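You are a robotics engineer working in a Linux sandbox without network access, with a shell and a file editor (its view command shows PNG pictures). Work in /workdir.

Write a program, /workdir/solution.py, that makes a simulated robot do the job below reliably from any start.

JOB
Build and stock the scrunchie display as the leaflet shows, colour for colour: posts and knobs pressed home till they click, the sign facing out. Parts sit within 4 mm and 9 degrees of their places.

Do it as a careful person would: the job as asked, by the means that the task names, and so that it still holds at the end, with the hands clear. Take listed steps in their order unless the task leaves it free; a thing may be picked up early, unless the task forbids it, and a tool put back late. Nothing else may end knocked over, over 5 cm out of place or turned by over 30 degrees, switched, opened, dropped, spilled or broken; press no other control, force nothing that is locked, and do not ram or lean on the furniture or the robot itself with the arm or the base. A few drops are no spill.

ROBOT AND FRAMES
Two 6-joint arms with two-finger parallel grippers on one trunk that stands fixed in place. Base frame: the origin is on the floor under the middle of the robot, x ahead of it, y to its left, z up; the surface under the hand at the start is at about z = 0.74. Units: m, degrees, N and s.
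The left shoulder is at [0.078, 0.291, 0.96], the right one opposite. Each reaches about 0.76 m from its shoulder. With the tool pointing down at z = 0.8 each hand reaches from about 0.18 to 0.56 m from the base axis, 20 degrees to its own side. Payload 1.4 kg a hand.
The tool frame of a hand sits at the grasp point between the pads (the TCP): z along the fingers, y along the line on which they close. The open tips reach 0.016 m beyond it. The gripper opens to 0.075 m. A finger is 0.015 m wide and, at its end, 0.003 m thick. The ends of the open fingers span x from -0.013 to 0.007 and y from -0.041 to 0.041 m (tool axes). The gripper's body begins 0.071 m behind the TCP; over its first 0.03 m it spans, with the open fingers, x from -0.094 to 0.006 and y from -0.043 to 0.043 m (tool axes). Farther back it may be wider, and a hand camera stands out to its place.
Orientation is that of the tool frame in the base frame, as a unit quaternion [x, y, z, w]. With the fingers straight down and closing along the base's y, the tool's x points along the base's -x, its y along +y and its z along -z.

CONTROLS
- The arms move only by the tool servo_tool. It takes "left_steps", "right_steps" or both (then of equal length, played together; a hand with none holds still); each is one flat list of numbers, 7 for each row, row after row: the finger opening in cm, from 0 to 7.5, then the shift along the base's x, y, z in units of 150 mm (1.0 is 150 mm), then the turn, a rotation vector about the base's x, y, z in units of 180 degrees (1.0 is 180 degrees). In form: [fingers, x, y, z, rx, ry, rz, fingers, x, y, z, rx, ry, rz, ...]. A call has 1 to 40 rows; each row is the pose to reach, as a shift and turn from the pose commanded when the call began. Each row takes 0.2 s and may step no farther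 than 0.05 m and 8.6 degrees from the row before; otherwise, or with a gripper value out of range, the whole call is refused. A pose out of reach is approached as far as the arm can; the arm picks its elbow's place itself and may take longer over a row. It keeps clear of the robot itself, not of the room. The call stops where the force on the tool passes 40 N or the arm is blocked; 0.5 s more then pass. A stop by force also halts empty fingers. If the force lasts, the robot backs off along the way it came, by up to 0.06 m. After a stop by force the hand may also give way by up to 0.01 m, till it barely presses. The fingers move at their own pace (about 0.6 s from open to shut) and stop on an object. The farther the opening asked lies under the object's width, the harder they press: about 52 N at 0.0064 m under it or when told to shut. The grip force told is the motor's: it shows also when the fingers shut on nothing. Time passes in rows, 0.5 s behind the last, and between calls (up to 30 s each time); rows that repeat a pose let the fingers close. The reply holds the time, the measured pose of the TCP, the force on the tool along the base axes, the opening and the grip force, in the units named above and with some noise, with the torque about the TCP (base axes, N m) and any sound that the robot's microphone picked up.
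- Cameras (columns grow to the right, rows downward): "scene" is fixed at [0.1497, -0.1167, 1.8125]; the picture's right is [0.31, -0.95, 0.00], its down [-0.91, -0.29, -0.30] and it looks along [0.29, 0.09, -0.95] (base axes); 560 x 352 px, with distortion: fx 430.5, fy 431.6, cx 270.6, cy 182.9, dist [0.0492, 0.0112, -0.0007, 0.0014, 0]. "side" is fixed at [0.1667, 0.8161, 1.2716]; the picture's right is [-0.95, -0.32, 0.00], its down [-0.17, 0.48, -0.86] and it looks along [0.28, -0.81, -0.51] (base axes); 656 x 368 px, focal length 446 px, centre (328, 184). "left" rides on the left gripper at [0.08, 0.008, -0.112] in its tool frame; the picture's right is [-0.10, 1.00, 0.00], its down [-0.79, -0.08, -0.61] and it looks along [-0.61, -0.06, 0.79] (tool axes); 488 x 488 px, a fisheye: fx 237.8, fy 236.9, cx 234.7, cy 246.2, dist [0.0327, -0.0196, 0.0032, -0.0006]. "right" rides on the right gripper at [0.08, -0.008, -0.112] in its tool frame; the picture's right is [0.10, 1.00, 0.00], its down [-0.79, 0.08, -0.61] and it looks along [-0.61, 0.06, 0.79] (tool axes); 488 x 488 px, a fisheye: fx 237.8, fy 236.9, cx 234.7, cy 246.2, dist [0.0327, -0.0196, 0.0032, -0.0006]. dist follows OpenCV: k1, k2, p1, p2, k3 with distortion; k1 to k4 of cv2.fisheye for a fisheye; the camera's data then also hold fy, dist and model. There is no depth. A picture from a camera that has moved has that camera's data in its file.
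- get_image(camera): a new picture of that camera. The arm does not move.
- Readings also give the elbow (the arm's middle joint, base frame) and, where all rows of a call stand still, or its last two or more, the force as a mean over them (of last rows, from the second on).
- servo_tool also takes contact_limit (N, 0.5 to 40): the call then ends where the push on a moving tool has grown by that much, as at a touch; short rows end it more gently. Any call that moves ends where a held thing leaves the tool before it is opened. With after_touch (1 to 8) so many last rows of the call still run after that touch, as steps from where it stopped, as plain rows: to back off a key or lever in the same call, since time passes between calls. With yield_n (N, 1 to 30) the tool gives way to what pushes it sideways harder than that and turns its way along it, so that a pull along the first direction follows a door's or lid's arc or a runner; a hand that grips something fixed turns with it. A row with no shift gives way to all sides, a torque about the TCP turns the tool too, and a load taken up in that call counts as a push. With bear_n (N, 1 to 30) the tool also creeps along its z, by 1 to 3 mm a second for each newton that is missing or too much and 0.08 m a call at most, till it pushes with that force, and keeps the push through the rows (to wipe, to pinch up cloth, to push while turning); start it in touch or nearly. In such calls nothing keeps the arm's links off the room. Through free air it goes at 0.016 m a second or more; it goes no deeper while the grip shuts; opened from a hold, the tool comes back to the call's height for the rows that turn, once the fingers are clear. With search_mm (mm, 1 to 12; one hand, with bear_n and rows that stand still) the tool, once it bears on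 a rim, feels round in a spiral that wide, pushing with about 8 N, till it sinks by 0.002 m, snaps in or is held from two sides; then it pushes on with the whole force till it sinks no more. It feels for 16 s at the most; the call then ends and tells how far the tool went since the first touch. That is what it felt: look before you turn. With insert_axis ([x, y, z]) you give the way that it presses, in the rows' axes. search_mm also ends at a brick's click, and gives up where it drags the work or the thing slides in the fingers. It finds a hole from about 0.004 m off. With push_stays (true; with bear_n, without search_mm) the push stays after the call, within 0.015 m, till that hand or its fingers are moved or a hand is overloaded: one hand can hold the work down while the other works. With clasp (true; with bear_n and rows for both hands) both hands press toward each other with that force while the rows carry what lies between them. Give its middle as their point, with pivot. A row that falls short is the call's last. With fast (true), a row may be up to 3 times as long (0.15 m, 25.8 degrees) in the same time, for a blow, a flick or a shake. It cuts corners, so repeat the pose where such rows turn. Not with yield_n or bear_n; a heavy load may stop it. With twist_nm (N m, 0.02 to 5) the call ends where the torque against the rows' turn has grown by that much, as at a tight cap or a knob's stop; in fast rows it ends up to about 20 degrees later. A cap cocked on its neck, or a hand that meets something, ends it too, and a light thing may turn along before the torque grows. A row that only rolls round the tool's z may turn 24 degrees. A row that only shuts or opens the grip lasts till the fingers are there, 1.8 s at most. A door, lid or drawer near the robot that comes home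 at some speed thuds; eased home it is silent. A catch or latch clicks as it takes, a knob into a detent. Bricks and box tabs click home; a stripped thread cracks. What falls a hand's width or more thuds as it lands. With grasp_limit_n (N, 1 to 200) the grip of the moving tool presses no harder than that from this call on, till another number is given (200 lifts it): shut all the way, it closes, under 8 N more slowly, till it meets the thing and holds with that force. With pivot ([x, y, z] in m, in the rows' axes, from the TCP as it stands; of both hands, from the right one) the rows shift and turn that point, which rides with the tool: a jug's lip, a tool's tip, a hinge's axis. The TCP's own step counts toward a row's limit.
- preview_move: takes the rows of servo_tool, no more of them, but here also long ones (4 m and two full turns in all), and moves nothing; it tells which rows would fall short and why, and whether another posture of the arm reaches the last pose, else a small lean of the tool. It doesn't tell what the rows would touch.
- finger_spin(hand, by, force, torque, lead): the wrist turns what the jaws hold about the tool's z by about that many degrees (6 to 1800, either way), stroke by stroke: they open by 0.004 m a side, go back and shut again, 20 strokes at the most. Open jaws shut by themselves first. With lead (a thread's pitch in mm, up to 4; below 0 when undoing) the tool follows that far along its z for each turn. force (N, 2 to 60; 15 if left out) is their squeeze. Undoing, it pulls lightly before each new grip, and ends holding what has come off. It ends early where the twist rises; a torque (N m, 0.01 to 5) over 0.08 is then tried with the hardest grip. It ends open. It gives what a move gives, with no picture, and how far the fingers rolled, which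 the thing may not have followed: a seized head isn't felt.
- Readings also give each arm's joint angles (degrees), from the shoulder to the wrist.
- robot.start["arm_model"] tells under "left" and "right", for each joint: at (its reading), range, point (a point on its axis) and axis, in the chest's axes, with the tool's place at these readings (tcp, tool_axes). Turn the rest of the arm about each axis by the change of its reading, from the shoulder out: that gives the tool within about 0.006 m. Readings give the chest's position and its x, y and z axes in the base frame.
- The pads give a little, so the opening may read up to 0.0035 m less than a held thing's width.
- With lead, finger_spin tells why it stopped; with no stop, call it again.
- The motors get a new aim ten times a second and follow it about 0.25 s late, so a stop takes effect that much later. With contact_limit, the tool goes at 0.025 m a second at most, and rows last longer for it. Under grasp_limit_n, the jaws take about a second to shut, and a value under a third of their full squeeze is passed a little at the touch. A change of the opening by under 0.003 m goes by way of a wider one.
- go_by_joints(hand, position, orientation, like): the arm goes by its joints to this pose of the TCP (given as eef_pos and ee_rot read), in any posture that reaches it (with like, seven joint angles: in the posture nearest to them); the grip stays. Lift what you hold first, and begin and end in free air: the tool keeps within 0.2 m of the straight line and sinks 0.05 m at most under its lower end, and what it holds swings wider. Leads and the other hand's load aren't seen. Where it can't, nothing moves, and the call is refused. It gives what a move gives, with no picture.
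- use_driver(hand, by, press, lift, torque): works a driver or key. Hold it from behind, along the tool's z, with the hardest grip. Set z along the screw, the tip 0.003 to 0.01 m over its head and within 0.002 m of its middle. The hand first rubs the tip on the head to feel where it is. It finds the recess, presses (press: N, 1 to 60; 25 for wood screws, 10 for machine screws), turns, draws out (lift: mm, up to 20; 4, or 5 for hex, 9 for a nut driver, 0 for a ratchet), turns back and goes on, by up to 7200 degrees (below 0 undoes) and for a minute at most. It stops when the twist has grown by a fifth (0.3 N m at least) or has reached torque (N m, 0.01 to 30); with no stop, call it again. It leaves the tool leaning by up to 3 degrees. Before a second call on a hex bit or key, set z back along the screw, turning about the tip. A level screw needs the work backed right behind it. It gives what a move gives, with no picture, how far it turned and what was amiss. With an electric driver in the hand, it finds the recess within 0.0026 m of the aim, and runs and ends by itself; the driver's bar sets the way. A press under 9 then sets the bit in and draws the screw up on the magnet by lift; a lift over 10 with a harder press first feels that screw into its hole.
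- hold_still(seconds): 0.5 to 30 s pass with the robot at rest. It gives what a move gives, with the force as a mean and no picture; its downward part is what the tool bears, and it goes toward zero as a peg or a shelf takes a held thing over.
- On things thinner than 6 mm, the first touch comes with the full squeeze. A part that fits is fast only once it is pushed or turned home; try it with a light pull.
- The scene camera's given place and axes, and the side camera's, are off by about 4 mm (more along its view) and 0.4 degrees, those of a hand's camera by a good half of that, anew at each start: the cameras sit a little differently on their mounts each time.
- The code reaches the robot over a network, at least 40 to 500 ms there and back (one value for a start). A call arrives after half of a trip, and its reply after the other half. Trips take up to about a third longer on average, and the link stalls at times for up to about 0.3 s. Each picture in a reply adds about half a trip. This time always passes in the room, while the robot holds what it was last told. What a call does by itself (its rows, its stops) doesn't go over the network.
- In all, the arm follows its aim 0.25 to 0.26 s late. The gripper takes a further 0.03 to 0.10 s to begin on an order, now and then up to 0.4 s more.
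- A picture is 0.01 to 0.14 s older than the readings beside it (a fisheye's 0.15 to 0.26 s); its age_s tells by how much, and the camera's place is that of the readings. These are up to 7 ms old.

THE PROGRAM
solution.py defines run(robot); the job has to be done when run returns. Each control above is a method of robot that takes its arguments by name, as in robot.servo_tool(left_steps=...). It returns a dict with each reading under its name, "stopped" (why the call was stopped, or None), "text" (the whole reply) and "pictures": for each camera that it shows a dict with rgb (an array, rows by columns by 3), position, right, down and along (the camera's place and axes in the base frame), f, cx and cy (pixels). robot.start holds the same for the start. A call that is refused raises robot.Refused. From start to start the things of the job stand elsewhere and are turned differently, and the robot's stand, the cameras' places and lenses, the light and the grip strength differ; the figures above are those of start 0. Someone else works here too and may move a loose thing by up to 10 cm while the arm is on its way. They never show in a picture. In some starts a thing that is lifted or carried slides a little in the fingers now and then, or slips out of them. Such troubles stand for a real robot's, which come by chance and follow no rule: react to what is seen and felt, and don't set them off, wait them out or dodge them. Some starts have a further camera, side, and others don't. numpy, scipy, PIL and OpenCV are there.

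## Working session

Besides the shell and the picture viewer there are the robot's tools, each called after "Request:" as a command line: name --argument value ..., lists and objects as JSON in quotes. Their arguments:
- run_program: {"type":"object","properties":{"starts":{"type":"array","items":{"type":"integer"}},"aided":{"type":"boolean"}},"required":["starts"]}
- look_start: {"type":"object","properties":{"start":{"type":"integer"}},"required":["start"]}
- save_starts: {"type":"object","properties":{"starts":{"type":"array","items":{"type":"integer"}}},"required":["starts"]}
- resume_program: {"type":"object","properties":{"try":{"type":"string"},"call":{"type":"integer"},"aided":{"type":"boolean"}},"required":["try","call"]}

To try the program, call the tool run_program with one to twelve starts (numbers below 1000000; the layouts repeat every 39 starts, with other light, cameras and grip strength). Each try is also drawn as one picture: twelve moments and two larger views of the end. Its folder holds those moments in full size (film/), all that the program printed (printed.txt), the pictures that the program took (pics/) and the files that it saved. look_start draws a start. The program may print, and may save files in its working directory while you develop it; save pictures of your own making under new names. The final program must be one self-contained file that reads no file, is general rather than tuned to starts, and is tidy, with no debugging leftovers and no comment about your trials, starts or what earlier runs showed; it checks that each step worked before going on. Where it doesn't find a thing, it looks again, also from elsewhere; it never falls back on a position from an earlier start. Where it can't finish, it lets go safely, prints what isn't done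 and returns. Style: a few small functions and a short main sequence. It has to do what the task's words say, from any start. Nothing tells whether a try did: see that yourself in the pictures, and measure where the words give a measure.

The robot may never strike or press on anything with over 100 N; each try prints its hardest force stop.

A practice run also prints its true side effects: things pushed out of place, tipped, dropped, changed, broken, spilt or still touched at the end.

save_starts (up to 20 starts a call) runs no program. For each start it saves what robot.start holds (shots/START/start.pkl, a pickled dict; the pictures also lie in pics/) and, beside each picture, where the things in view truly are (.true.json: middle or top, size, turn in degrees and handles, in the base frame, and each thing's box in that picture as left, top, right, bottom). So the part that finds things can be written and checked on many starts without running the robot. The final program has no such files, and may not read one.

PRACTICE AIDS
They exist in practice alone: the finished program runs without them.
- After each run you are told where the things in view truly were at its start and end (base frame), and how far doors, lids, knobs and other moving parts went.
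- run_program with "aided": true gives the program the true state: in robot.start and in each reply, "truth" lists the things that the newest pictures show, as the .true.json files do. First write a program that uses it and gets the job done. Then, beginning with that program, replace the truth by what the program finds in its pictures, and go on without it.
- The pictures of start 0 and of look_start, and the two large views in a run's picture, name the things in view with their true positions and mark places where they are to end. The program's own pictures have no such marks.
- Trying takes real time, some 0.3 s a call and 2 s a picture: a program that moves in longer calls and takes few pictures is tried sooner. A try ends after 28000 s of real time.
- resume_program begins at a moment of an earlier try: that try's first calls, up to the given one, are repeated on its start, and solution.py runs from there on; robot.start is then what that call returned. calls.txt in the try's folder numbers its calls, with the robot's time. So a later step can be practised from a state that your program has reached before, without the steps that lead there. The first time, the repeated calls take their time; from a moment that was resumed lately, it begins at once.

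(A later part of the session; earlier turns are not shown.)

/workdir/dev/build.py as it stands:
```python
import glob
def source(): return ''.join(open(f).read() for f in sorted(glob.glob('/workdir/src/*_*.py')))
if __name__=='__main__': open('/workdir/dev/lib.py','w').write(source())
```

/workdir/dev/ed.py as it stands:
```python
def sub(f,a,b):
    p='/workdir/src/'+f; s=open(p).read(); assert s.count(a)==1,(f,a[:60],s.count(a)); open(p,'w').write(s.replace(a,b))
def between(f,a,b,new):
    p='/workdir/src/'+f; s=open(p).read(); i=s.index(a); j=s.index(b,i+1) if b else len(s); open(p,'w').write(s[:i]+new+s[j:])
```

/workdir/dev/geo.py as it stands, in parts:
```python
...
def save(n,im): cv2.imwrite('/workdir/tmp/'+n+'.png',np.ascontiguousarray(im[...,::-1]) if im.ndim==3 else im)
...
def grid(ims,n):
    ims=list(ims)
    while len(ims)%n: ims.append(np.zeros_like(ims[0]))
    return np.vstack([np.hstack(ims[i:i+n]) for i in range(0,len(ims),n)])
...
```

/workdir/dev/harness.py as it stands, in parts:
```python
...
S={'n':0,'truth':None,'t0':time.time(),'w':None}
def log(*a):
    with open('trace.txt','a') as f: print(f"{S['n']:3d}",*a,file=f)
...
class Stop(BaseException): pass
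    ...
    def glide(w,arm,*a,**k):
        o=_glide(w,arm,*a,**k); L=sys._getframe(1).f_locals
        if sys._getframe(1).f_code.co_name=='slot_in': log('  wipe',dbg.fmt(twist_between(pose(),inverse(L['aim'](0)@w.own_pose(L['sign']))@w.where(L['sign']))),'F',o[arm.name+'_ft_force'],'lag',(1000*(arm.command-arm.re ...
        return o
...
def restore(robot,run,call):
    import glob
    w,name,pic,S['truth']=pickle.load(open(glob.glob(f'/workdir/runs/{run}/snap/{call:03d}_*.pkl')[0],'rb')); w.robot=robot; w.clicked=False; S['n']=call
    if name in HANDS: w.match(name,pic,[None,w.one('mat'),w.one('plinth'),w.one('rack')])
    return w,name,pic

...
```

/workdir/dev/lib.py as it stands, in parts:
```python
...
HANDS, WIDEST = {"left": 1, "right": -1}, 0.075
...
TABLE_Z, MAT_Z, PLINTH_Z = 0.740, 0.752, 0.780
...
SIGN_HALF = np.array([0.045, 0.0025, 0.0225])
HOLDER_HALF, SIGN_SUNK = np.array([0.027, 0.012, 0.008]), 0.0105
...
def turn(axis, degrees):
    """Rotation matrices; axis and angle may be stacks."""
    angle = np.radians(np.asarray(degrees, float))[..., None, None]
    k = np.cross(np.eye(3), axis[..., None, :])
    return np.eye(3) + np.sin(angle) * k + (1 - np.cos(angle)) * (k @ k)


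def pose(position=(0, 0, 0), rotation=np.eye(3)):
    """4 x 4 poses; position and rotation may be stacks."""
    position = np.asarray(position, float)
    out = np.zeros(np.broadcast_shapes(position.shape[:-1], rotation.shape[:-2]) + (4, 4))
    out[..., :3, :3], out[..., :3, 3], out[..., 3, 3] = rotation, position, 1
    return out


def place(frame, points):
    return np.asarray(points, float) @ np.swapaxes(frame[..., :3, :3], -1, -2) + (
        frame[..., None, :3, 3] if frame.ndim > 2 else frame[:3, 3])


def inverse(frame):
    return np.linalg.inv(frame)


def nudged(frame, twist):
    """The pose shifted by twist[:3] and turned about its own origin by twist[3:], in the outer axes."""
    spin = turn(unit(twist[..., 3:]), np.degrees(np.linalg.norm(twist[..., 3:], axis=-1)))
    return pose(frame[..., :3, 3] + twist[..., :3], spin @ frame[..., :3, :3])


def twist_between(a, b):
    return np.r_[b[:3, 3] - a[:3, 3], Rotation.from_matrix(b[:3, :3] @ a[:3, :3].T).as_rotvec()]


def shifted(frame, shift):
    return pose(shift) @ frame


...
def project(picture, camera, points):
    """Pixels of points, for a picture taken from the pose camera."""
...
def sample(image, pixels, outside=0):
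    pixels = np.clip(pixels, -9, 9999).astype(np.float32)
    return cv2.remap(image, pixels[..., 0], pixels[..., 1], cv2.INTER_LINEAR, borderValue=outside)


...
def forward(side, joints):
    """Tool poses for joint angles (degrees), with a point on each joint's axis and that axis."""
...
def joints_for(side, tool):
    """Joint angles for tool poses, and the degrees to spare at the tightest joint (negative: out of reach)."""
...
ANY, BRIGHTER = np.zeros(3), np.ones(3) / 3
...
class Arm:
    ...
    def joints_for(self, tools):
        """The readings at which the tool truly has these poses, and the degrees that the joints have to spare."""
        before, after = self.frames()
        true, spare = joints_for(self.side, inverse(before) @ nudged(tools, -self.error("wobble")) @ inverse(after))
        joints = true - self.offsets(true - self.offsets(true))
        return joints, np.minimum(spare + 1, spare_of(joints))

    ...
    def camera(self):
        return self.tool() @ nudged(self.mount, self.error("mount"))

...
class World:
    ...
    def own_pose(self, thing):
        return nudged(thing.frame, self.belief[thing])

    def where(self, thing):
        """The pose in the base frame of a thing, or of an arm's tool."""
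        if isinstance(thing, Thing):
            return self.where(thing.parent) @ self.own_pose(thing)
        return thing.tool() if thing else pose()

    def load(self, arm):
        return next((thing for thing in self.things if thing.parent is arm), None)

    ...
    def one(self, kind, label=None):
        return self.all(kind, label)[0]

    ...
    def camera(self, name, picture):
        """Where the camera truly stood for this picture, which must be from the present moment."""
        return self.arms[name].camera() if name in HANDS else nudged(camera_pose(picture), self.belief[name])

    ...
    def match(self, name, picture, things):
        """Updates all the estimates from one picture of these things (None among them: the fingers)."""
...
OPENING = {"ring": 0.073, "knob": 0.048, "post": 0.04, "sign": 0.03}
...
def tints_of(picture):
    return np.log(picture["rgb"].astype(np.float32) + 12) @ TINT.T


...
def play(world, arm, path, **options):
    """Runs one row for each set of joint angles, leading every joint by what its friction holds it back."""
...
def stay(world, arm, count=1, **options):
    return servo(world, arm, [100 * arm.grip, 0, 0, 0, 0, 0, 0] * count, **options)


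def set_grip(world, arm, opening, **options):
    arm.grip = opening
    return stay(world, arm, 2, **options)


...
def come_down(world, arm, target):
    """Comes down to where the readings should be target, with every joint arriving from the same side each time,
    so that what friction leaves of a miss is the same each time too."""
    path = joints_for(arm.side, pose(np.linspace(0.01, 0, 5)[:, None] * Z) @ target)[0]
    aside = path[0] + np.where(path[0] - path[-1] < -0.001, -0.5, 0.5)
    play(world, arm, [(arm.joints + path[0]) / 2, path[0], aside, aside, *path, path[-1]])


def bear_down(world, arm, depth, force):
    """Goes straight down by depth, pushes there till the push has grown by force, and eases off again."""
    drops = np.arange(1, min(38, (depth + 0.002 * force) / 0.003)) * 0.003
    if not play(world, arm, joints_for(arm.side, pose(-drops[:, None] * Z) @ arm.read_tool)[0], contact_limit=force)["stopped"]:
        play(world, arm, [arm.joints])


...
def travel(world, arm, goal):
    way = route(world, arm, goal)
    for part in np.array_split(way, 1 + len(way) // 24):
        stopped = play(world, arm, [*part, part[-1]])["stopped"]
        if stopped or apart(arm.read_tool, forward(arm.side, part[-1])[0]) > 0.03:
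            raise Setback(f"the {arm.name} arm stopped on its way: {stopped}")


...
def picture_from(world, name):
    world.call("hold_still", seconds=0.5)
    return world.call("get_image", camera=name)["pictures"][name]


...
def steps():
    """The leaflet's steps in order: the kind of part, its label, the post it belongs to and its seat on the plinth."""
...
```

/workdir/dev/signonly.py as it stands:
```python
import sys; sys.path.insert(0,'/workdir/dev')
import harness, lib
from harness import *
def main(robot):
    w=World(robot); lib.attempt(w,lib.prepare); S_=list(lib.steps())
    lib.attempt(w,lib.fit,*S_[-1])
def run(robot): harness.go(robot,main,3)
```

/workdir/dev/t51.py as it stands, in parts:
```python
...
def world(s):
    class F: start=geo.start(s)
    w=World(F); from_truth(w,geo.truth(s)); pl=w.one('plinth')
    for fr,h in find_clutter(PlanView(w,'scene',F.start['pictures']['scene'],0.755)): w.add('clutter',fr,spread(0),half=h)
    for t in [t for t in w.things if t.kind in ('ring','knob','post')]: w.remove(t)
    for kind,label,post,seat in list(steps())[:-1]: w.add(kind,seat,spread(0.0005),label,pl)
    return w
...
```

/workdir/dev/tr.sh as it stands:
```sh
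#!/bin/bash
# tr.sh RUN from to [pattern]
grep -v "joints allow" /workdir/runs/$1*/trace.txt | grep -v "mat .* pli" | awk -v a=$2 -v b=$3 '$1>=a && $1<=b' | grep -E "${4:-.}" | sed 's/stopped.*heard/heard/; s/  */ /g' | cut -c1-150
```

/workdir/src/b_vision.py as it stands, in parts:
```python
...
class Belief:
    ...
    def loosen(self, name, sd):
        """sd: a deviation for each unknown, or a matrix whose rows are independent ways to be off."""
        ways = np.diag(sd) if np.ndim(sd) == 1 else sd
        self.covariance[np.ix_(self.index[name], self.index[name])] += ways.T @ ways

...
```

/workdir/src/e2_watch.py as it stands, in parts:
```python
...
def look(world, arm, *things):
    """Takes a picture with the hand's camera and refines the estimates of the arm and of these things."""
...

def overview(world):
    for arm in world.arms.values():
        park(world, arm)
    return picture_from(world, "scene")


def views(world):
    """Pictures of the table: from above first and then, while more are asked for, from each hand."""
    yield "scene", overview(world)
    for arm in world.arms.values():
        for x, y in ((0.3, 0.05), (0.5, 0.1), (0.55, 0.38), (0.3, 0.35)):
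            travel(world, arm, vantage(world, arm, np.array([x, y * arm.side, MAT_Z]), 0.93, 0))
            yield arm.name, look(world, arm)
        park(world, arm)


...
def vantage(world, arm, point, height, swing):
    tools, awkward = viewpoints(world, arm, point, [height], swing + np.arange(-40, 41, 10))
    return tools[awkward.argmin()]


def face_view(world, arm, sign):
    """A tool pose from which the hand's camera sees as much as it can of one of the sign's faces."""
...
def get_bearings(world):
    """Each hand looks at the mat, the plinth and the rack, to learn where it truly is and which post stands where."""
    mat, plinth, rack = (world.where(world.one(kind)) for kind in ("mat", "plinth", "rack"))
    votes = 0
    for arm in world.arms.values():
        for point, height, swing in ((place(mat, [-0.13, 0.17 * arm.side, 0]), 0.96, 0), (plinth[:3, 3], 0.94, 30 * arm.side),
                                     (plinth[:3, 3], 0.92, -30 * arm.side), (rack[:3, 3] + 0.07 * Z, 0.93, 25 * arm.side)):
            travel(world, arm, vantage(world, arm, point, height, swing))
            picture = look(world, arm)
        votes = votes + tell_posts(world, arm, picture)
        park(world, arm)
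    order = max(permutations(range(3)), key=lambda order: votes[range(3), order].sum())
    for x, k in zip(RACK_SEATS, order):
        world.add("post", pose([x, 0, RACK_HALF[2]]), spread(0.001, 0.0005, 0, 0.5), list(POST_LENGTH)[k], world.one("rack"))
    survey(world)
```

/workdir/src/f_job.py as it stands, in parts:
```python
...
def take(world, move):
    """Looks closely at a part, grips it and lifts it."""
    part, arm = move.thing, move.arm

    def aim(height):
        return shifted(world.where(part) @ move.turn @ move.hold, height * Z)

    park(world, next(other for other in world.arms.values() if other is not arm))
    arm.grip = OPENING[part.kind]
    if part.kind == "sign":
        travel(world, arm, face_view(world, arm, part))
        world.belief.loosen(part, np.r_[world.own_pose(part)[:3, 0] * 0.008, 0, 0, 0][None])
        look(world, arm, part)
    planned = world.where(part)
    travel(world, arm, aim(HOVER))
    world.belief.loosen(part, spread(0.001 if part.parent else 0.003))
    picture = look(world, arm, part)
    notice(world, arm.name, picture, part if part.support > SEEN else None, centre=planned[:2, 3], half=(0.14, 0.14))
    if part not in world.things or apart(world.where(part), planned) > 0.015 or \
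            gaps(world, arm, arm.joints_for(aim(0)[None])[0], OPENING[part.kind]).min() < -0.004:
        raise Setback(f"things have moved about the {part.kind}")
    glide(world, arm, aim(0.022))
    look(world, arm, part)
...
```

Request:
run_program --starts '[1,3,4,5]' --aided true

```text
start 1: the program ran to its end; ended at 237 s after 108 calls; force stops 0; side effects: none; picture: runs/018_start1/film.png
truly, at the start (base frame, m): display plinth middle [0.462, 0.103, 0.766], turned -84.0 degrees; pink sample scrunchie middle [0.369, 0.461, 0.762], turned -56.0 degrees; green sample scrunchie middle [0.571, -0.074, 0.762], turned 83.0 degrees; green sample scrunchie middle [0.526, 0.332, 0.762], turned 163.0 degrees; cream sample scrunchie middle [0.336, -0.202, 0.762], turned 178.0 degrees; pink sample scrunchie middle [0.488, 0.537, 0.75], turned 165.0 degrees; gold sample scrunchie middle [0.369, -0.109, 0.762], turned -139.0 degrees; gold sample scrunchie middle [0.57, 0.433, 0.762], turned -54.0 degrees; green sample scrunchie middle [0.595, -0.217, 0.762], turned 179.0 degrees; cream sample scrunchie middle [0.336, 0.174, 0.762], turned 60.0 degrees; name sign middle [0.617, 0.005, 0.778], turned -90.0 degrees; short post middle [0.617, 0.17, 0.79], turned -90.0 degrees; post knob middle [0.342, -0.023, 0.764], turned 172.0 degrees; tall post middle [0.617, 0.11, 0.81], turned -90.0 degrees; post knob middle [0.567, 0.077, 0.764], turned 57.0 degrees; medium post middle [0.617, 0.23, 0.8], turned -90.0 degrees
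truly, at the end (base frame, m): display plinth middle [0.462, 0.103, 0.766], turned -84.0 degrees; pink sample scrunchie middle [0.369, 0.461, 0.762], turned -56.0 degrees; green sample scrunchie middle [0.571, -0.074, 0.762], turned 83.0 degrees; green sample scrunchie middle [0.526, 0.332, 0.762], turned 163.0 degrees; cream sample scrunchie middle [0.336, -0.202, 0.762], turned 178.0 degrees; pink sample scrunchie middle [0.488, 0.537, 0.75], turned 165.0 degrees; gold sample scrunchie middle [0.369, -0.109, 0.762], turned -139.0 degrees; gold sample scrunchie middle [0.57, 0.433, 0.762], turned -54.0 degrees; green sample scrunchie middle [0.595, -0.217, 0.762], turned 179.0 degrees; cream sample scrunchie middle [0.336, 0.174, 0.762], turned 60.0 degrees; name sign middle [0.617, 0.005, 0.778], turned -90.0 degrees; short post middle [0.617, 0.17, 0.79], turned -90.0 degrees; post knob middle [0.342, -0.023, 0.764], turned 172.0 degrees; tall post middle [0.617, 0.11, 0.81], turned -90.0 degrees; post knob middle [0.567, 0.077, 0.764], turned 57.0 degrees; medium post middle [0.617, 0.23, 0.8], turned -90.0 degrees
43 Setback: the sign is not where it was
78 Setback: no such sign is to be seen
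108 Setback: no such sign is to be seen
calls 108 real 328

start 3: the program ran to its end; ended at 238 s after 107 calls; force stops 0; side effects: none; picture: runs/018_start3/film.png
truly, at the start (base frame, m): display plinth middle [0.438, -0.062, 0.766], turned 102.0 degrees; pink sample scrunchie middle [0.316, 0.165, 0.762], turned 93.0 degrees; green sample scrunchie middle [0.286, -0.055, 0.762], turned 29.0 degrees; green sample scrunchie middle [0.311, 0.306, 0.762], turned -138.0 degrees; cream sample scrunchie middle [0.329, -0.289, 0.762], turned 9.0 degrees; pink sample scrunchie middle [0.436, 0.265, 0.762], turned -11.0 degrees; gold sample scrunchie middle [0.355, -0.417, 0.75], turned -92.0 degrees; gold sample scrunchie middle [0.573, 0.304, 0.762], turned -149.0 degrees; green sample scrunchie middle [0.566, -0.378, 0.762], turned 70.0 degrees; cream sample scrunchie middle [0.466, 0.385, 0.75], turned 71.0 degrees; name sign middle [0.567, -0.145, 0.778], turned -90.0 degrees; short post middle [0.567, 0.02, 0.79], turned -90.0 degrees; post knob middle [0.598, -0.224, 0.764], turned 66.0 degrees; tall post middle [0.567, -0.04, 0.81], turned -90.0 degrees; post knob middle [0.314, -0.202, 0.764], turned 169.0 degrees; medium post middle [0.567, 0.08, 0.8], turned -90.0 degrees
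truly, at the end (base frame, m): display plinth middle [0.438, -0.062, 0.766], turned 102.0 degrees; pink sample scrunchie middle [0.316, 0.165, 0.762], turned 93.0 degrees; green sample scrunchie middle [0.286, -0.055, 0.762], turned 29.0 degrees; green sample scrunchie middle [0.311, 0.306, 0.762], turned -138.0 degrees; cream sample scrunchie middle [0.329, -0.289, 0.762], turned 9.0 degrees; pink sample scrunchie middle [0.436, 0.265, 0.762], turned -11.0 degrees; gold sample scrunchie middle [0.355, -0.417, 0.75], turned -92.0 degrees; gold sample scrunchie middle [0.573, 0.304, 0.762], turned -149.0 degrees; green sample scrunchie middle [0.566, -0.378, 0.762], turned 70.0 degrees; cream sample scrunchie middle [0.466, 0.385, 0.75], turned 71.0 degrees; name sign middle [0.567, -0.145, 0.778], turned -90.0 degrees; short post middle [0.567, 0.02, 0.79], turned -90.0 degrees; post knob middle [0.598, -0.224, 0.764], turned 66.0 degrees; tall post middle [0.567, -0.04, 0.81], turned -90.0 degrees; post knob middle [0.314, -0.202, 0.764], turned 169.0 degrees; medium post middle [0.567, 0.08, 0.8], turned -90.0 degrees
43 Setback: the sign is not where it was
77 Setback: no such sign is to be seen
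107 Setback: no such sign is to be seen
calls 107 real 329

start 4: the program ran to its end; ended at 238 s after 108 calls; force stops 0; side effects: none; picture: runs/018_start4/film.png
truly, at the start (base frame, m): display plinth middle [0.401, 0.073, 0.766], turned -91.0 degrees; pink sample scrunchie middle [0.357, 0.423, 0.753], turned -177.0 degrees; green sample scrunchie middle [0.275, -0.03, 0.762], turned 101.0 degrees; green sample scrunchie middle [0.585, 0.396, 0.762], turned 52.0 degrees; cream sample scrunchie middle [0.615, -0.236, 0.762], turned 44.0 degrees; pink sample scrunchie middle [0.466, 0.332, 0.762], turned -65.0 degrees; gold sample scrunchie middle [0.524, -0.13, 0.762], turned 172.0 degrees; gold sample scrunchie middle [0.291, 0.239, 0.762], turned 129.0 degrees; green sample scrunchie middle [0.447, -0.334, 0.758], turned -4.0 degrees; cream sample scrunchie middle [0.284, 0.096, 0.762], turned -112.0 degrees; name sign middle [0.57, -0.087, 0.778], turned -90.0 degrees; short post middle [0.569, 0.078, 0.79], turned -90.0 degrees; post knob middle [0.342, -0.375, 0.752], turned 99.0 degrees; tall post middle [0.569, 0.018, 0.81], turned -90.0 degrees; post knob middle [0.546, -0.217, 0.764], turned 160.0 degrees; medium post middle [0.568, 0.138, 0.8], turned -90.0 degrees
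truly, at the end (base frame, m): display plinth middle [0.401, 0.073, 0.766], turned -91.0 degrees; pink sample scrunchie middle [0.357, 0.423, 0.753], turned -177.0 degrees; green sample scrunchie middle [0.275, -0.03, 0.762], turned 101.0 degrees; green sample scrunchie middle [0.585, 0.396, 0.762], turned 52.0 degrees; cream sample scrunchie middle [0.615, -0.236, 0.762], turned 44.0 degrees; pink sample scrunchie middle [0.466, 0.332, 0.762], turned -65.0 degrees; gold sample scrunchie middle [0.524, -0.13, 0.762], turned 172.0 degrees; gold sample scrunchie middle [0.291, 0.239, 0.762], turned 129.0 degrees; green sample scrunchie middle [0.447, -0.334, 0.758], turned -4.0 degrees; cream sample scrunchie middle [0.284, 0.096, 0.762], turned -112.0 degrees; name sign middle [0.57, -0.087, 0.778], turned -90.0 degrees; short post middle [0.569, 0.078, 0.79], turned -90.0 degrees; post knob middle [0.342, -0.375, 0.752], turned 99.0 degrees; tall post middle [0.569, 0.018, 0.81], turned -90.0 degrees; post knob middle [0.546, -0.217, 0.764], turned 160.0 degrees; medium post middle [0.568, 0.138, 0.8], turned -90.0 degrees
43 Setback: the sign is not where it was
78 Setback: no such sign is to be seen
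108 Setback: no such sign is to be seen
calls 108 real 332

start 5: the program ran to its end; ended at 239 s after 108 calls; force stops 0; side effects: none; picture: runs/018_start5/film.png
truly, at the start (base frame, m): display plinth middle [0.372, 0.03, 0.766], turned -90.0 degrees; pink sample scrunchie middle [0.501, 0.351, 0.762], turned 0.0 degrees; green sample scrunchie middle [0.391, -0.174, 0.762], turned 36.0 degrees; green sample scrunchie middle [0.382, 0.408, 0.756], turned 175.0 degrees; cream sample scrunchie middle [0.313, -0.356, 0.754], turned 127.0 degrees; pink sample scrunchie middle [0.285, 0.418, 0.75], turned 139.0 degrees; gold sample scrunchie middle [0.226, -0.056, 0.762], turned -43.0 degrees; gold sample scrunchie middle [0.416, 0.285, 0.762], turned 28.0 degrees; green sample scrunchie middle [0.528, -0.302, 0.762], turned 172.0 degrees; cream sample scrunchie middle [0.539, 0.211, 0.762], turned 86.0 degrees; name sign middle [0.517, -0.095, 0.778], turned -90.0 degrees; short post middle [0.517, 0.07, 0.79], turned -90.0 degrees; post knob middle [0.231, 0.089, 0.764], turned 167.0 degrees; tall post middle [0.517, 0.01, 0.81], turned -90.0 degrees; post knob middle [0.304, -0.139, 0.764], turned -84.0 degrees; medium post middle [0.517, 0.13, 0.8], turned -90.0 degrees
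truly, at the end (base frame, m): display plinth middle [0.372, 0.03, 0.766], turned -90.0 degrees; pink sample scrunchie middle [0.501, 0.351, 0.762], turned 0.0 degrees; green sample scrunchie middle [0.391, -0.174, 0.762], turned 36.0 degrees; green sample scrunchie middle [0.382, 0.408, 0.756], turned 175.0 degrees; cream sample scrunchie middle [0.313, -0.356, 0.754], turned 127.0 degrees; pink sample scrunchie middle [0.285, 0.418, 0.75], turned 139.0 degrees; gold sample scrunchie middle [0.226, -0.056, 0.762], turned -43.0 degrees; gold sample scrunchie middle [0.416, 0.285, 0.762], turned 28.0 degrees; green sample scrunchie middle [0.528, -0.302, 0.762], turned 172.0 degrees; cream sample scrunchie middle [0.539, 0.211, 0.762], turned 86.0 degrees; name sign middle [0.517, -0.095, 0.778], turned -90.0 degrees; short post middle [0.517, 0.07, 0.79], turned -90.0 degrees; post knob middle [0.231, 0.089, 0.764], turned 167.0 degrees; tall post middle [0.517, 0.01, 0.81], turned -90.0 degrees; post knob middle [0.304, -0.139, 0.764], turned -84.0 degrees; medium post middle [0.517, 0.13, 0.8], turned -90.0 degrees
43 Setback: the sign is not where it was
78 Setback: no such sign is to be seen
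108 Setback: no such sign is to be seen
calls 108 real 333
```

```bash
cd /workdir/dev; export OMP_NUM_THREADS=1 OPENBLAS_NUM_THREADS=1; ./tr.sh 018_start1 33 43 sig;  cat > t54.py <<'E'
from dbg import *
import lib
np.set_printoptions(precision=2,suppress=True,linewidth=200)
ims=[]
for r in ('018_start1','018_start3','018_start4','018_start5'):
    F=sorted(glob.glob(f'/workdir/runs/{r}/snap/*.pkl')); F=[f for f in F if 34<int(f.split('/')[-1][:3])<44]
    for f in F:
        out=[]
        for cue in (ANY,np.array([0.75,-1.5,0.75]),np.array([-0.3,-1.2,1.5])):
            lib.LESS_GREEN=cue
            w,name,pic,T=pickle.load(open(f,'rb')); w.match(name,pic,[None,w.one('mat'),w.one('plinth'),w.one('rack')]); sg=w.one('sign'); w.match(name,pic,[sg]); out.append(sg.support)
        u=project(pic,w.camera(name,pic),w.where(sg)[:3,3]); tint=tints_of(pic)
        print(f[-24:],np.array(out),sample(tint,project(pic,w.camera(name,pic),place(w.where(sg),[[0.035,0,0.0225],[-0.04,0,0.005],[0,0,0.06]]))[None])[0].ravel())
        ims.append(cv2.resize(cv2.getRectSubPix(pic['rgb'],(160,160),tuple(u)),(260,260),interpolation=cv2.INTER_CUBIC))
geo.save('a',geo.grid(ims,6))
E
python t54.py
```

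```text
 33 sightings ['gold 1.51 0.376,-0.106', 'gold 1.26 0.582,0.442', 'green 1.19 0.536,0.340', 'green 1.10 0.582,-0.068', 'green 0.95 0.606,-0.212', 'kno
 33 plan_move sign None at [0.626 0.01 0.778] cost 9.6 right tilt 60 direct
 37 right sig 0.01/0.6 [ 0.1 -0. 0. ][0. 0. 0.] err [9. 5.4 0. ] tilt 0/0
 40 right sig 0.39/1.0 [0.7 2.8 0. ][0.1 0. 0.1] err [9.5 8.1 0.1] tilt 0/0
 40 sightings []
 43 right sig 0.45/1.0 [-0. -0.1 0.1][ 0.2 0. -0. ] err [9.6 7.9 0.1] tilt 0/0
 43 PRINT Setback: the sign is not where it was
tart1/snap/037_right.pkl [0.61 0.01 0.3 ] [ 0.1   0.03  5.09 -0.03 -0.    4.1   0.33 -0.08  4.11]
tart1/snap/040_right.pkl [0.76 0.39 0.33] [ 0.2   0.1   4.8   0.22  0.11  4.86  0.01 -0.02  4.98]
tart1/snap/043_right.pkl [0.82 0.45 0.5 ] [ 0.22  0.09  4.63  0.19  0.1   4.59  0.01 -0.02  5.1 ]
tart3/snap/037_right.pkl [0.84 0.21 0.34] [ 0.1   0.02  5.05  0.15  0.01  5.01  0.41 -0.06  4.13]
tart3/snap/040_right.pkl [0.86 0.35 0.61] [ 0.3   0.12  4.55  0.26  0.11  4.92 -0.02  0.04  4.84]
tart3/snap/043_right.pkl [0.86 0.32 0.62] [0.31 0.11 4.27 0.27 0.09 4.9  0.12 0.08 4.33]
tart4/snap/037_right.pkl [0.82 0.18 0.23] [ 0.03  0.03  5.17 -0.    0.01  4.16  0.76  0.1   4.48]
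tart4/snap/040_right.pkl [0.79 0.35 0.21] [0.26 0.14 4.73 0.15 0.11 4.79 0.31 0.04 5.24]
tart4/snap/043_right.pkl [0.77 0.33 0.29] [0.22 0.12 4.45 0.14 0.1  4.52 0.53 0.05 4.69]
tart5/snap/037_right.pkl [0.82 0.25 0.2 ] [ 0.17  0.05  5.15  0.11  0.01  5.11  0.4  -0.07  4.34]
tart5/snap/040_right.pkl [0.82 0.36 0.4 ] [0.32 0.13 4.93 0.31 0.13 4.89 0.5  0.05 5.21]
tart5/snap/043_right.pkl [0.76 0.26 0.29] [0.34 0.14 4.83 0.28 0.11 4.45 0.55 0.05 5.06]
```

View /workdir/tmp/a.png

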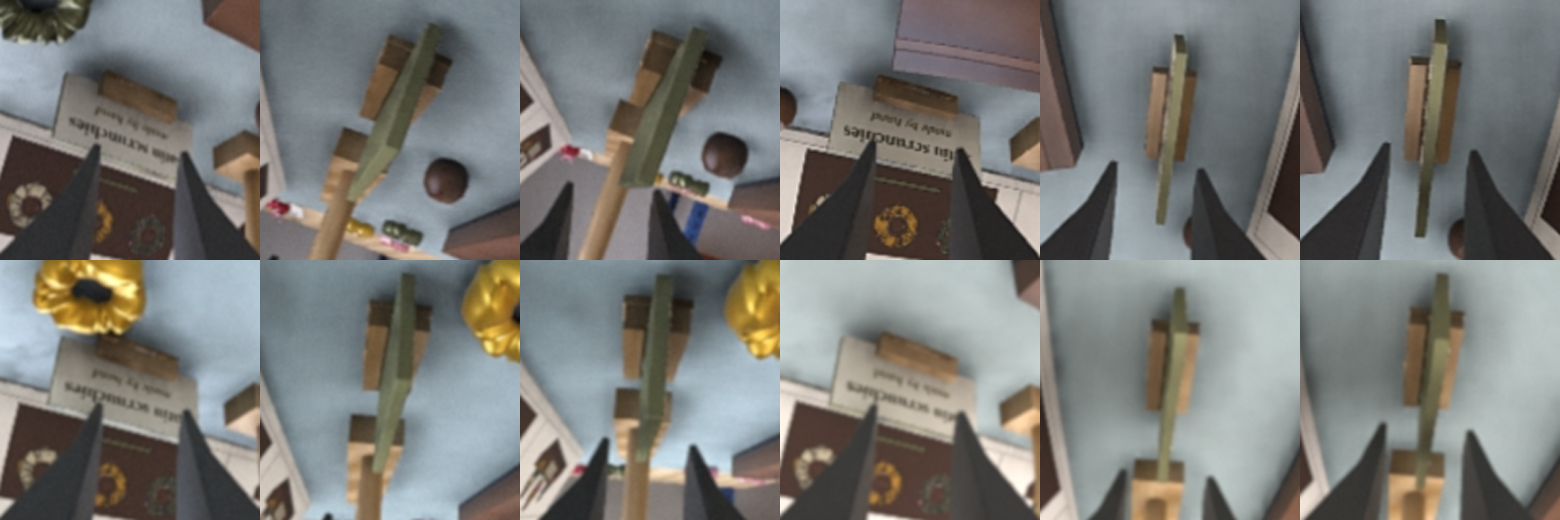

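```bash
cd /workdir/dev; cp ../bak/src_017/b_vision.py ../src/b_vision.py; cat > /tmp/e.py <<'E'
import sys; sys.path.insert(0,'/workdir/dev')
from ed import *
sub('e2_watch.py','''def overview(world):''','''def look_from(world, arm, tool, *things):
    travel(world, arm, tool)
    if arm.grip < WIDEST:
        set_grip(world, arm, WIDEST)
    return look(world, arm, *things)


def overview(world):''')
sub('e2_watch.py','''            travel(world, arm, vantage(world, arm, np.array([x, y * arm.side, MAT_Z]), 0.93, 0))
            yield arm.name, look(world, arm)''','''            yield arm.name, look_from(world, arm, vantage(world, arm, np.array([x, y * arm.side, MAT_Z]), 0.93, 0))''')
sub('e2_watch.py','''            travel(world, arm, vantage(world, arm, point, height, swing))
            picture = look(world, arm)''','''            picture = look_from(world, arm, vantage(world, arm, point, height, swing))''')
sub('f_job.py','''    arm.grip = OPENING[part.kind]
    if part.kind == "sign":
        travel(world, arm, face_view(world, arm, part))
        world.belief.loosen(part, np.r_[world.own_pose(part)[:3, 0] * 0.008, 0, 0, 0][None])
        look(world, arm, part)
    planned = world.where(part)
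''','''    if part.kind == "sign":
        world.belief.loosen(part, np.r_[world.own_pose(part)[:3, 0] * 0.008, 0, 0, 0][None])
        look_from(world, arm, face_view(world, arm, part), part)
    planned, arm.grip = world.where(part), OPENING[part.kind]
''')
sub('f_job.py','''        travel(world, arm, face_view(world, arm, part))
        look(world, arm, part)
        if part''','''        look_from(world, arm, face_view(world, arm, part), part)
        if part''')
E
python /tmp/e.py && python build.py; sed -i 's/harness.go(robot,main,3)/harness.go(robot,main,2)/' signonly.py; cp signonly.py ../solution.py
```

```text
(no output)
```

Request:
run_program --starts '[3,5]' --aided true

```text
start 3: the program ran to its end; ended at 314 s after 130 calls; force stops 0; side effects: stand sign is still touched; picture: runs/019_start3/film.png
truly, at the start (base frame, m): display plinth middle [0.438, -0.062, 0.766], turned 102.0 degrees; pink sample scrunchie middle [0.316, 0.165, 0.762], turned 93.0 degrees; green sample scrunchie middle [0.286, -0.055, 0.762], turned 29.0 degrees; green sample scrunchie middle [0.311, 0.306, 0.762], turned -138.0 degrees; cream sample scrunchie middle [0.329, -0.289, 0.762], turned 9.0 degrees; pink sample scrunchie middle [0.436, 0.265, 0.762], turned -11.0 degrees; gold sample scrunchie middle [0.355, -0.417, 0.75], turned -92.0 degrees; gold sample scrunchie middle [0.573, 0.304, 0.762], turned -149.0 degrees; green sample scrunchie middle [0.566, -0.378, 0.762], turned 70.0 degrees; cream sample scrunchie middle [0.466, 0.385, 0.75], turned 71.0 degrees; name sign middle [0.567, -0.145, 0.778], turned -90.0 degrees; short post middle [0.567, 0.02, 0.79], turned -90.0 degrees; post knob middle [0.598, -0.224, 0.764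], turned 66.0 degrees; tall post middle [0.567, -0.04, 0.81], turned -90.0 degrees; post knob middle [0.314, -0.202, 0.764], turned 169.0 degrees; medium post middle [0.567, 0.08, 0.8], turned -90.0 degrees
truly, at the end (base frame, m): display plinth middle [0.438, -0.062, 0.766], turned 102.0 degrees; pink sample scrunchie middle [0.316, 0.165, 0.762], turned 93.0 degrees; green sample scrunchie middle [0.286, -0.055, 0.762], turned 29.0 degrees; green sample scrunchie middle [0.311, 0.306, 0.762], turned -138.0 degrees; cream sample scrunchie middle [0.329, -0.289, 0.762], turned 9.0 degrees; pink sample scrunchie middle [0.436, 0.265, 0.762], turned -11.0 degrees; gold sample scrunchie middle [0.355, -0.417, 0.75], turned -92.0 degrees; gold sample scrunchie middle [0.573, 0.304, 0.762], turned -149.0 degrees; green sample scrunchie middle [0.566, -0.378, 0.762], turned 70.0 degrees; cream sample scrunchie middle [0.466, 0.385, 0.75], turned 71.0 degrees; name sign middle [0.472, -0.043, 0.804], turned 102.0 degrees; short post middle [0.567, 0.02, 0.79], turned -90.0 degrees; post knob middle [0.598, -0.224, 0.764], turned 66.0 degrees; tall post middle [0.567, -0.04, 0.81], turned -90.0 degrees; post knob middle [0.314, -0.202, 0.764], turned 169.0 degrees; medium post middle [0.567, 0.08, 0.8], turned -90.0 degrees
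86 Setback: the sign does not go in
130 Setback: the sign does not go in
calls 130 real 595

start 5: the program ran to its end; ended at 157 s after 75 calls; force stops 0; side effects: none; picture: runs/019_start5/film.png
truly, at the start (base frame, m): display plinth middle [0.372, 0.03, 0.766], turned -90.0 degrees; pink sample scrunchie middle [0.501, 0.351, 0.762], turned 0.0 degrees; green sample scrunchie middle [0.391, -0.174, 0.762], turned 36.0 degrees; green sample scrunchie middle [0.382, 0.408, 0.756], turned 175.0 degrees; cream sample scrunchie middle [0.313, -0.356, 0.754], turned 127.0 degrees; pink sample scrunchie middle [0.285, 0.418, 0.75], turned 139.0 degrees; gold sample scrunchie middle [0.226, -0.056, 0.762], turned -43.0 degrees; gold sample scrunchie middle [0.416, 0.285, 0.762], turned 28.0 degrees; green sample scrunchie middle [0.528, -0.302, 0.762], turned 172.0 degrees; cream sample scrunchie middle [0.539, 0.211, 0.762], turned 86.0 degrees; name sign middle [0.517, -0.095, 0.778], turned -90.0 degrees; short post middle [0.517, 0.07, 0.79], turned -90.0 degrees; post knob middle [0.231, 0.089, 0.764], turned 167.0 degrees; tall post middle [0.517, 0.01, 0.81], turned -90.0 degrees; post knob middle [0.304, -0.139, 0.764], turned -84.0 degrees; medium post middle [0.517, 0.13, 0.8], turned -90.0 degrees
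truly, at the end (base frame, m): display plinth middle [0.372, 0.03, 0.766], turned -90.0 degrees; pink sample scrunchie middle [0.501, 0.351, 0.762], turned 0.0 degrees; green sample scrunchie middle [0.391, -0.174, 0.762], turned 36.0 degrees; green sample scrunchie middle [0.382, 0.409, 0.756], turned 175.0 degrees; cream sample scrunchie middle [0.313, -0.356, 0.754], turned 127.0 degrees; pink sample scrunchie middle [0.285, 0.418, 0.75], turned 139.0 degrees; gold sample scrunchie middle [0.226, -0.056, 0.762], turned -43.0 degrees; gold sample scrunchie middle [0.416, 0.285, 0.762], turned 28.0 degrees; green sample scrunchie middle [0.528, -0.302, 0.762], turned 172.0 degrees; cream sample scrunchie middle [0.539, 0.211, 0.762], turned 86.0 degrees; name sign middle [0.335, 0.028, 0.798], turned -90.0 degrees; short post middle [0.517, 0.07, 0.79], turned -90.0 degrees; post knob middle [0.231, 0.089, 0.764], turned 167.0 degrees; tall post middle [0.517, 0.01, 0.81], turned -90.0 degrees; post knob middle [0.304, -0.139, 0.764], turned -84.0 degrees; medium post middle [0.517, 0.13, 0.8], turned -90.0 degrees
calls 75 real 234
```

```bash
cd /workdir/dev; ./tr.sh 019_start3 34 90 "sig|wipe|servo"; ./tr.sh 019_start5 34 90 "sig|wipe|servo"
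```

```text
 34 sightings ['gold 1.60 0.574,0.308', 'gold 1.40 0.356,-0.412', 'green 1.09 0.286,-0.054', 'green 1.04 0.310,0.310', 'pink 1.01 0.316,0.168', 'pink 
 34 plan_move sign None at [ 0.568 -0.142 0.778] cost 2.3 right tilt 0 direct
 37 right sig 0.82/1.0 [ 1.2 -0.3 0.6][0. 0.1 0.1] err [1.8 2.5 0.6] tilt 0/0
 40 right sig 0.84/1.0 [-0.7 -0.2 0.1][ 0.1 -0.2 0.2] err [1.2 2.2 0.6] tilt 0/0
 40 sightings []
 43 right sig 0.86/1.0 [-0.2 0.1 -0. ][ 0. 0. -0.] err [1. 2.3 0.6] tilt 0/0
 45 servo right {'grasp_limit_n': 10} heard None w 0.0048 F [-1.7, -0.1, 0.2] []
 47 servo right {'grasp_limit_n': 200} heard None w 0.0041 F [7.3, 1.8, 0.5] []
 49 right sig 0.83/0.5 [-0. 0.4 -0.1][ 0.1 0.3 -0.2] err [1.2 2.2 0.2] tilt 0/0
 49 right sig 0.83/0.5 [-0.1 0.4 -0.4][ 1. 0.5 -0.3] err [ 1.1 2.2 -0.1] tilt 0/1
 53 right sig 0.85/0.5 [ 0.2 -0.1 -0.1][0.1 0.3 0.1] err [0.7 3.6 4. ] tilt 3/1
 53 right sig 0.85/0.5 [ 0.3 -0.4 -0.4][1.7 0.8 0.1] err [0.8 3.2 3.7] tilt 3/2
 54 wipe [-2.7 -2.5 18.9][-0.4 3.2 -0.1] F [-1.1, -1.5, -0.7] lag [-0.4 0.3 -2. ]
 56 right sig 0.85/0.5 [ 0.1 -0.2 -0. ][-0. 0.1 0.1] err [0. 2.9 3.5] tilt 1/3
 56 right sig 0.85/0.5 [ 0.2 -0.6 0. ][0.3 0.2 0.2] err [0.1 2.6 3.6] tilt 1/3
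 60 wipe [-1.6 -3.5 14. ][-1.2 2.9 -0.1] F [1.9, 2.3, 2.6] lag [-2.2 -2.4 -5.3]
 61 wipe [-1. -3.1 13.5][-1.2 0.9 -0. ] F [-5.5, -3.0, 4.2] lag [ -1.7 0.3 -12.2]
 62 servo right {'contact_limit': 12} heard None w 0.0041 F [-2.0, -1.7, 0.7] []
 63 wipe [-1.3 -2. 17.6][ 0.2 -3.1 -0.4] F [-0.5, 0.6, 1.7] lag [-2.4 4.8 2.8]
 65 right sig 0.85/0.5 [ 0. -0.4 -0.1][-0. -0.2 0.1] err [0.8 3. 3.4] tilt 5/3
 65 right sig 0.84/0.5 [ 0.1 -0.8 -0.1][-0.3 -0.4 0.2] err [0.9 2.6 3.4] tilt 5/2
 68 wipe [ 3.2 -2.2 16.7][-0.3 -3.7 -0.3] F [0.7, 1.0, 3.8] lag [-3.4 3.2 -7.8]
 69 wipe [ 1.4 -3.3 14.3][-0.4 -0.9 -0.2] F [-2.9, -1.1, 4.7] lag [ -3.9 -1.6 -16.1]
 70 servo right {'contact_limit': 12} heard None w 0.0041 F [-1.7, -1.4, -0.3] []
 71 wipe [-5.3 -3.4 15.9][ 0. 2.3 -0.2] F [-2.7, -3.4, -0.1] lag [-4.1 -2. 0.8]
 73 right sig 0.86/0.5 [ 0. -0.5 -0. ][-0.2 0.1 0. ] err [0. 3.5 2.5] tilt 3/2
 73 right sig 0.86/0.5 [ 0.2 -1. 0.2][-0.9 -0.2 0.1] err [0.2 3. 2.7] tilt 3/3
 75 wipe [-5.4 -4.5 14.9][-0.5 2.8 -0.1] F [2.0, 1.6, 3.1] lag [-3.9 -1.1 -5.9]
 76 wipe [-2.6 -4.6 12.3][-0.9 0.2 0. ] F [0.5, 0.9, 4.5] lag [ -3.9 1.9 -11. ]
 77 servo right {'contact_limit': 12} heard None w 0.0041 F [0.4, 0.1, 0.8] []
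 78 wipe [ 4.4 -3.6 15.2][-0.6 -3. -0.3] F [2.1, 1.6, 0.1] lag [-3.4 1.7 4.8]
 80 right sig 0.85/0.5 [ 0.1 -0.2 -0. ][-0. -0.1 0. ] err [0.5 2.7 2.3] tilt 3/3
 80 right sig 0.86/0.5 [ 0.1 -0.7 0. ][-0.2 -0.2 0.1] err [0.6 2.3 2.3] tilt 3/3
 84 wipe [ 7.9 -1.1 10.4][-0.6 -4. -0.4] F [6.7, 4.4, 3.4] lag [-0.3 -0.5 -1.3]
 85 wipe [ 7.2 -1.1 10.5][-0.3 -2. -0.1] F [-2.9, -2.9, 4.4] lag [ -0.5 -6.5 -12.7]
 86 servo right {'contact_limit': 12} heard None w 0.0041 F [-5.6, -5.8, 0.0] []
 86 PRINT Setback: the sign does not go in
 34 sightings ['gold 1.49 0.232,-0.054', 'gold 1.42 0.422,0.288', 'green 1.03 0.396,-0.176', 'green 0.99 0.532,-0.304', 'knob 0.87 0.236,0.090', 'knob
 34 plan_move sign None at [ 0.522 -0.096 0.778] cost 1.4 right tilt 20 direct
 37 right sig 0.78/1.0 [1.8 0.1 0.8][0.1 0.1 0.1] err [ 6.7 -0.6 0.8] tilt 0/0
 40 right sig 0.83/1.0 [-1.4 -0.1 0.2][ 0. -0.3 0.1] err [ 5.2 -0.8 0.9] tilt 0/0
 40 sightings ['green 0.61 0.402,-0.176']
 43 right sig 0.75/1.0 [-0. -0.1 -0.1][-0.1 -0.1 0. ] err [ 5.2 -0.8 0.9] tilt 0/0
 46 servo right {'grasp_limit_n': 10} heard None w 0.0047 F [-0.8, -0.4, -0.2] []
 48 servo right {'grasp_limit_n': 200} heard None w 0.0047 F [1.1, -0.4, -0.5] []
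 50 right sig 0.82/0.5 [-0.2 0.7 0.5][-0.2 0.1 -0.2] err [ 4.3 0.2 -0.1] tilt 0/0
 50 right sig 0.76/0.5 [-0.2 -2.2 -0.4][-4. -0. 0.1] err [ 4.3 -2.8 -1. ] tilt 0/4
 53 right sig 0.85/0.5 [-0.1 0.1 0. ][ 0.2 0.1 -0.5] err [ 5.3 0.8 -1.2] tilt 0/0
 53 right sig 0.86/0.5 [0. 0.2 0.6][ 2.5 0.2 -0.7] err [ 5.4 0.9 -0.6] tilt 0/2
 54 wipe [-3.7 -0.4 18.4][-0. 3.4 -0.1] F [1.1, -0.2, -0.3] lag [0.9 0.2 1.3]
 56 right sig 0.85/0.5 [-0. -0. -0.][ 0.1 0.1 -0.2] err [ 5. 0.9 -0.9] tilt 3/3
 56 right sig 0.86/0.5 [0. 0. 0.][ 1.2 0.2 -0.4] err [ 5. 0.9 -0.9] tilt 3/5
 57 wipe [-4.9 0.1 9.1][-0.2 3.5 0.1] F [-1.7, -0.5, 0.2] lag [-0.2 -1. -3. ]
 58 wipe [-3.7 0.5 9. ][-0.2 1.1 0.1] F [-2.1, -2.2, 3.4] lag [ -1.3 -3.4 -10.6]
 59 servo right {'contact_limit': 12} heard None w 0.0047 F [0.4, 0.3, 1.5] []
 60 wipe [ 4.3 -1.2 15.7][-0. -4. 0.] F [-1.9, -1.7, -0.4] lag [0.8 0.1 1.4]
 62 right sig 0.80/0.5 [ 0.2 -0. -0.1][ 0.3 -0.2 0.3] err [ 4.7 -0.2 -2.3] tilt 2/4
 62 right sig 0.84/0.4 [0.1 1.4 0.2][ 5.6 -0.3 0.1] err [ 4.6 1.2 -2. ] tilt 2/2
 65 wipe [3.8 1.4 8.1][ 0.3 -3.9 0.1] F [-1.5, -1.2, 1.1] lag [-1.1 -0.8 -2. ]
 66 wipe [-2.1 0.8 2.1][0.3 0.1 0.1] F [0.7, 1.9, 2.1] lag [-0.2 -2. -0.6]
 67 servo right {'contact_limit': 12} heard None w 0.0047 F [-0.9, -0.8, 0.2] []
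 73 right sig 0.74/1.0 [ 1.4 -1. -2.5][-3.3 -0.6 1.9] err [ 6.3 1.2 -5.5] tilt 7/3
 75 right sig 0.76/1.0 [ 0.2 0. -0.1][-1.1 -0.5 0.1] err [ 6.6 1.2 -5.6] tilt 7/5
```

```bash
cd /workdir/dev; cat > bench.py <<'E'
import sys; sys.path.insert(0,'/workdir/dev')
import harness, lib
from harness import *
RUN,CALL,STRAT=None,None,None
def main(robot):
    w,name,pic=restore(robot,RUN,CALL); arm=w.arms[name]; sign=w.load(arm); plinth=w.one('plinth'); seat=list(steps())[-1][3]; rise=SIGN_SUNK
    rng=np.random.default_rng(1)
    def tool(along,across,height,tip=0,lean=0):
        return w.where(plinth)@seat@pose([along,across,height-SIGN_HALF[2]],turn(Y,tip)@turn(X,lean))@pose(SIGN_HALF*Z)@inverse(w.own_pose(sign))
    def state():
        T=inverse(w.where(plinth)@seat)@w.where(sign)@pose(-SIGN_HALF*Z); return (T[:3,3]*1000+[0,0,22.5]).round(0).astype(int).tolist()
    def true():
        picture_from(w,arm.name); T=S['truth']; s=[t for t in T if 'name sign' in t['name']][0]; p=[t for t in T if 'plinth' in t['name']][0]
        return (1000*place(inverse(pose(p['centre'],turn(Z,p['yaw']))@seat),s['centre'])).round(0).astype(int).tolist(),round(s['tilt'])
    def path(tools,**k): return play(w,arm,arm.joints_for(np.array(tools))[0],**k)
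    def go(goal):
        target=forward(arm.side,arm.joints_for(goal)[0])[0]
        for _ in range(2):
            come_down(w,arm,target); miss=twist_between(goal,arm.tool()); target=nudged(target,-0.7*miss)
    def search(a,c):
        go(tool(a,c,rise+0.004)); s0=state()
        o=stay(w,arm,3,bear_n=10,search_mm=8,insert_axis=[0,0,-1]); log(o['text'][-300:] if 0 else [l for l in o['text'].split('\n') if not re.match(r'(time|left_|right_|chest|truth)',l)])
        return s0,state()
    def lean(a,c,tip=4,le=10):
        # vertex (+x end, +y side) low
        go(tool(a-0.005,c-0.0025,rise+0.008,tip,-le)); s0=state()
        def seg(p,q,n): return [tool(*(np.array(p)+(np.array(q)-p)*k/n)) for k in range(1,n+1)]
        P=[(a-0.005,c-0.0025,rise+0.008,tip,-le),(a-0.005,c-0.0025,rise-0.006,tip,-le),(a-0.005,c+0.012,rise-0.008,tip,-le),(a-0.005,c+0.004,rise-0.012,tip,0)]
        path(seg(P[0],P[1],7)+seg(P[1],P[2],10)+seg(P[2],P[3],8)); s1=state()
        Q=[P[3],(a+0.016,c,rise-0.012,tip,0),(a+0.008,c,-0.008,0,0),(a,c,-0.012,0,0)]
        path(seg(Q[0],Q[1],14)+seg(Q[1],Q[2],8)+seg(Q[2],Q[3],4))
        return s0,s1,state()
    def circle(a,c):
        go(tool(a,c,rise+0.004)); s0=state(); out=[]
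        for r0,r1 in ((0,0.009),(0.009,0.016)):
            ang=np.arange(38)*2*np.pi/12.5; r=np.linspace(r0,r1,38); d=np.minimum(np.arange(38)/5+5*(r0>0),1)
            path([tool(a+r[k]*np.cos(ang[k]),c+r[k]*np.sin(ang[k]),rise+0.004-0.018*d[k]) for k in range(38)]); out.append(state())
            if out[-1][2]<5: break
        return s0,*out
    for trial in range(6):
        a,c=rng.uniform(-0.0035,0.0035),rng.uniform(-0.002,0.002)
        for st in STRAT:
            o=locals()[st](a,c) if 0 else dict(search=search,lean=lean,circle=circle)[st](a,c)
            bear_down(w,arm,0.003,12); print(st,*o,'end',state(),*true())
            glide(w,arm,shifted(arm.tool(),0.022*Z),step=0.004)
def run(robot): harness.go(robot,main)
E
cat > ../solution.py <<'E'
import sys; sys.path.insert(0,'/workdir/dev')
import bench
bench.RUN,bench.CALL,bench.STRAT='019_start5',53,['search','lean','circle']
run=bench.run
E
```

```text
(no output)
```

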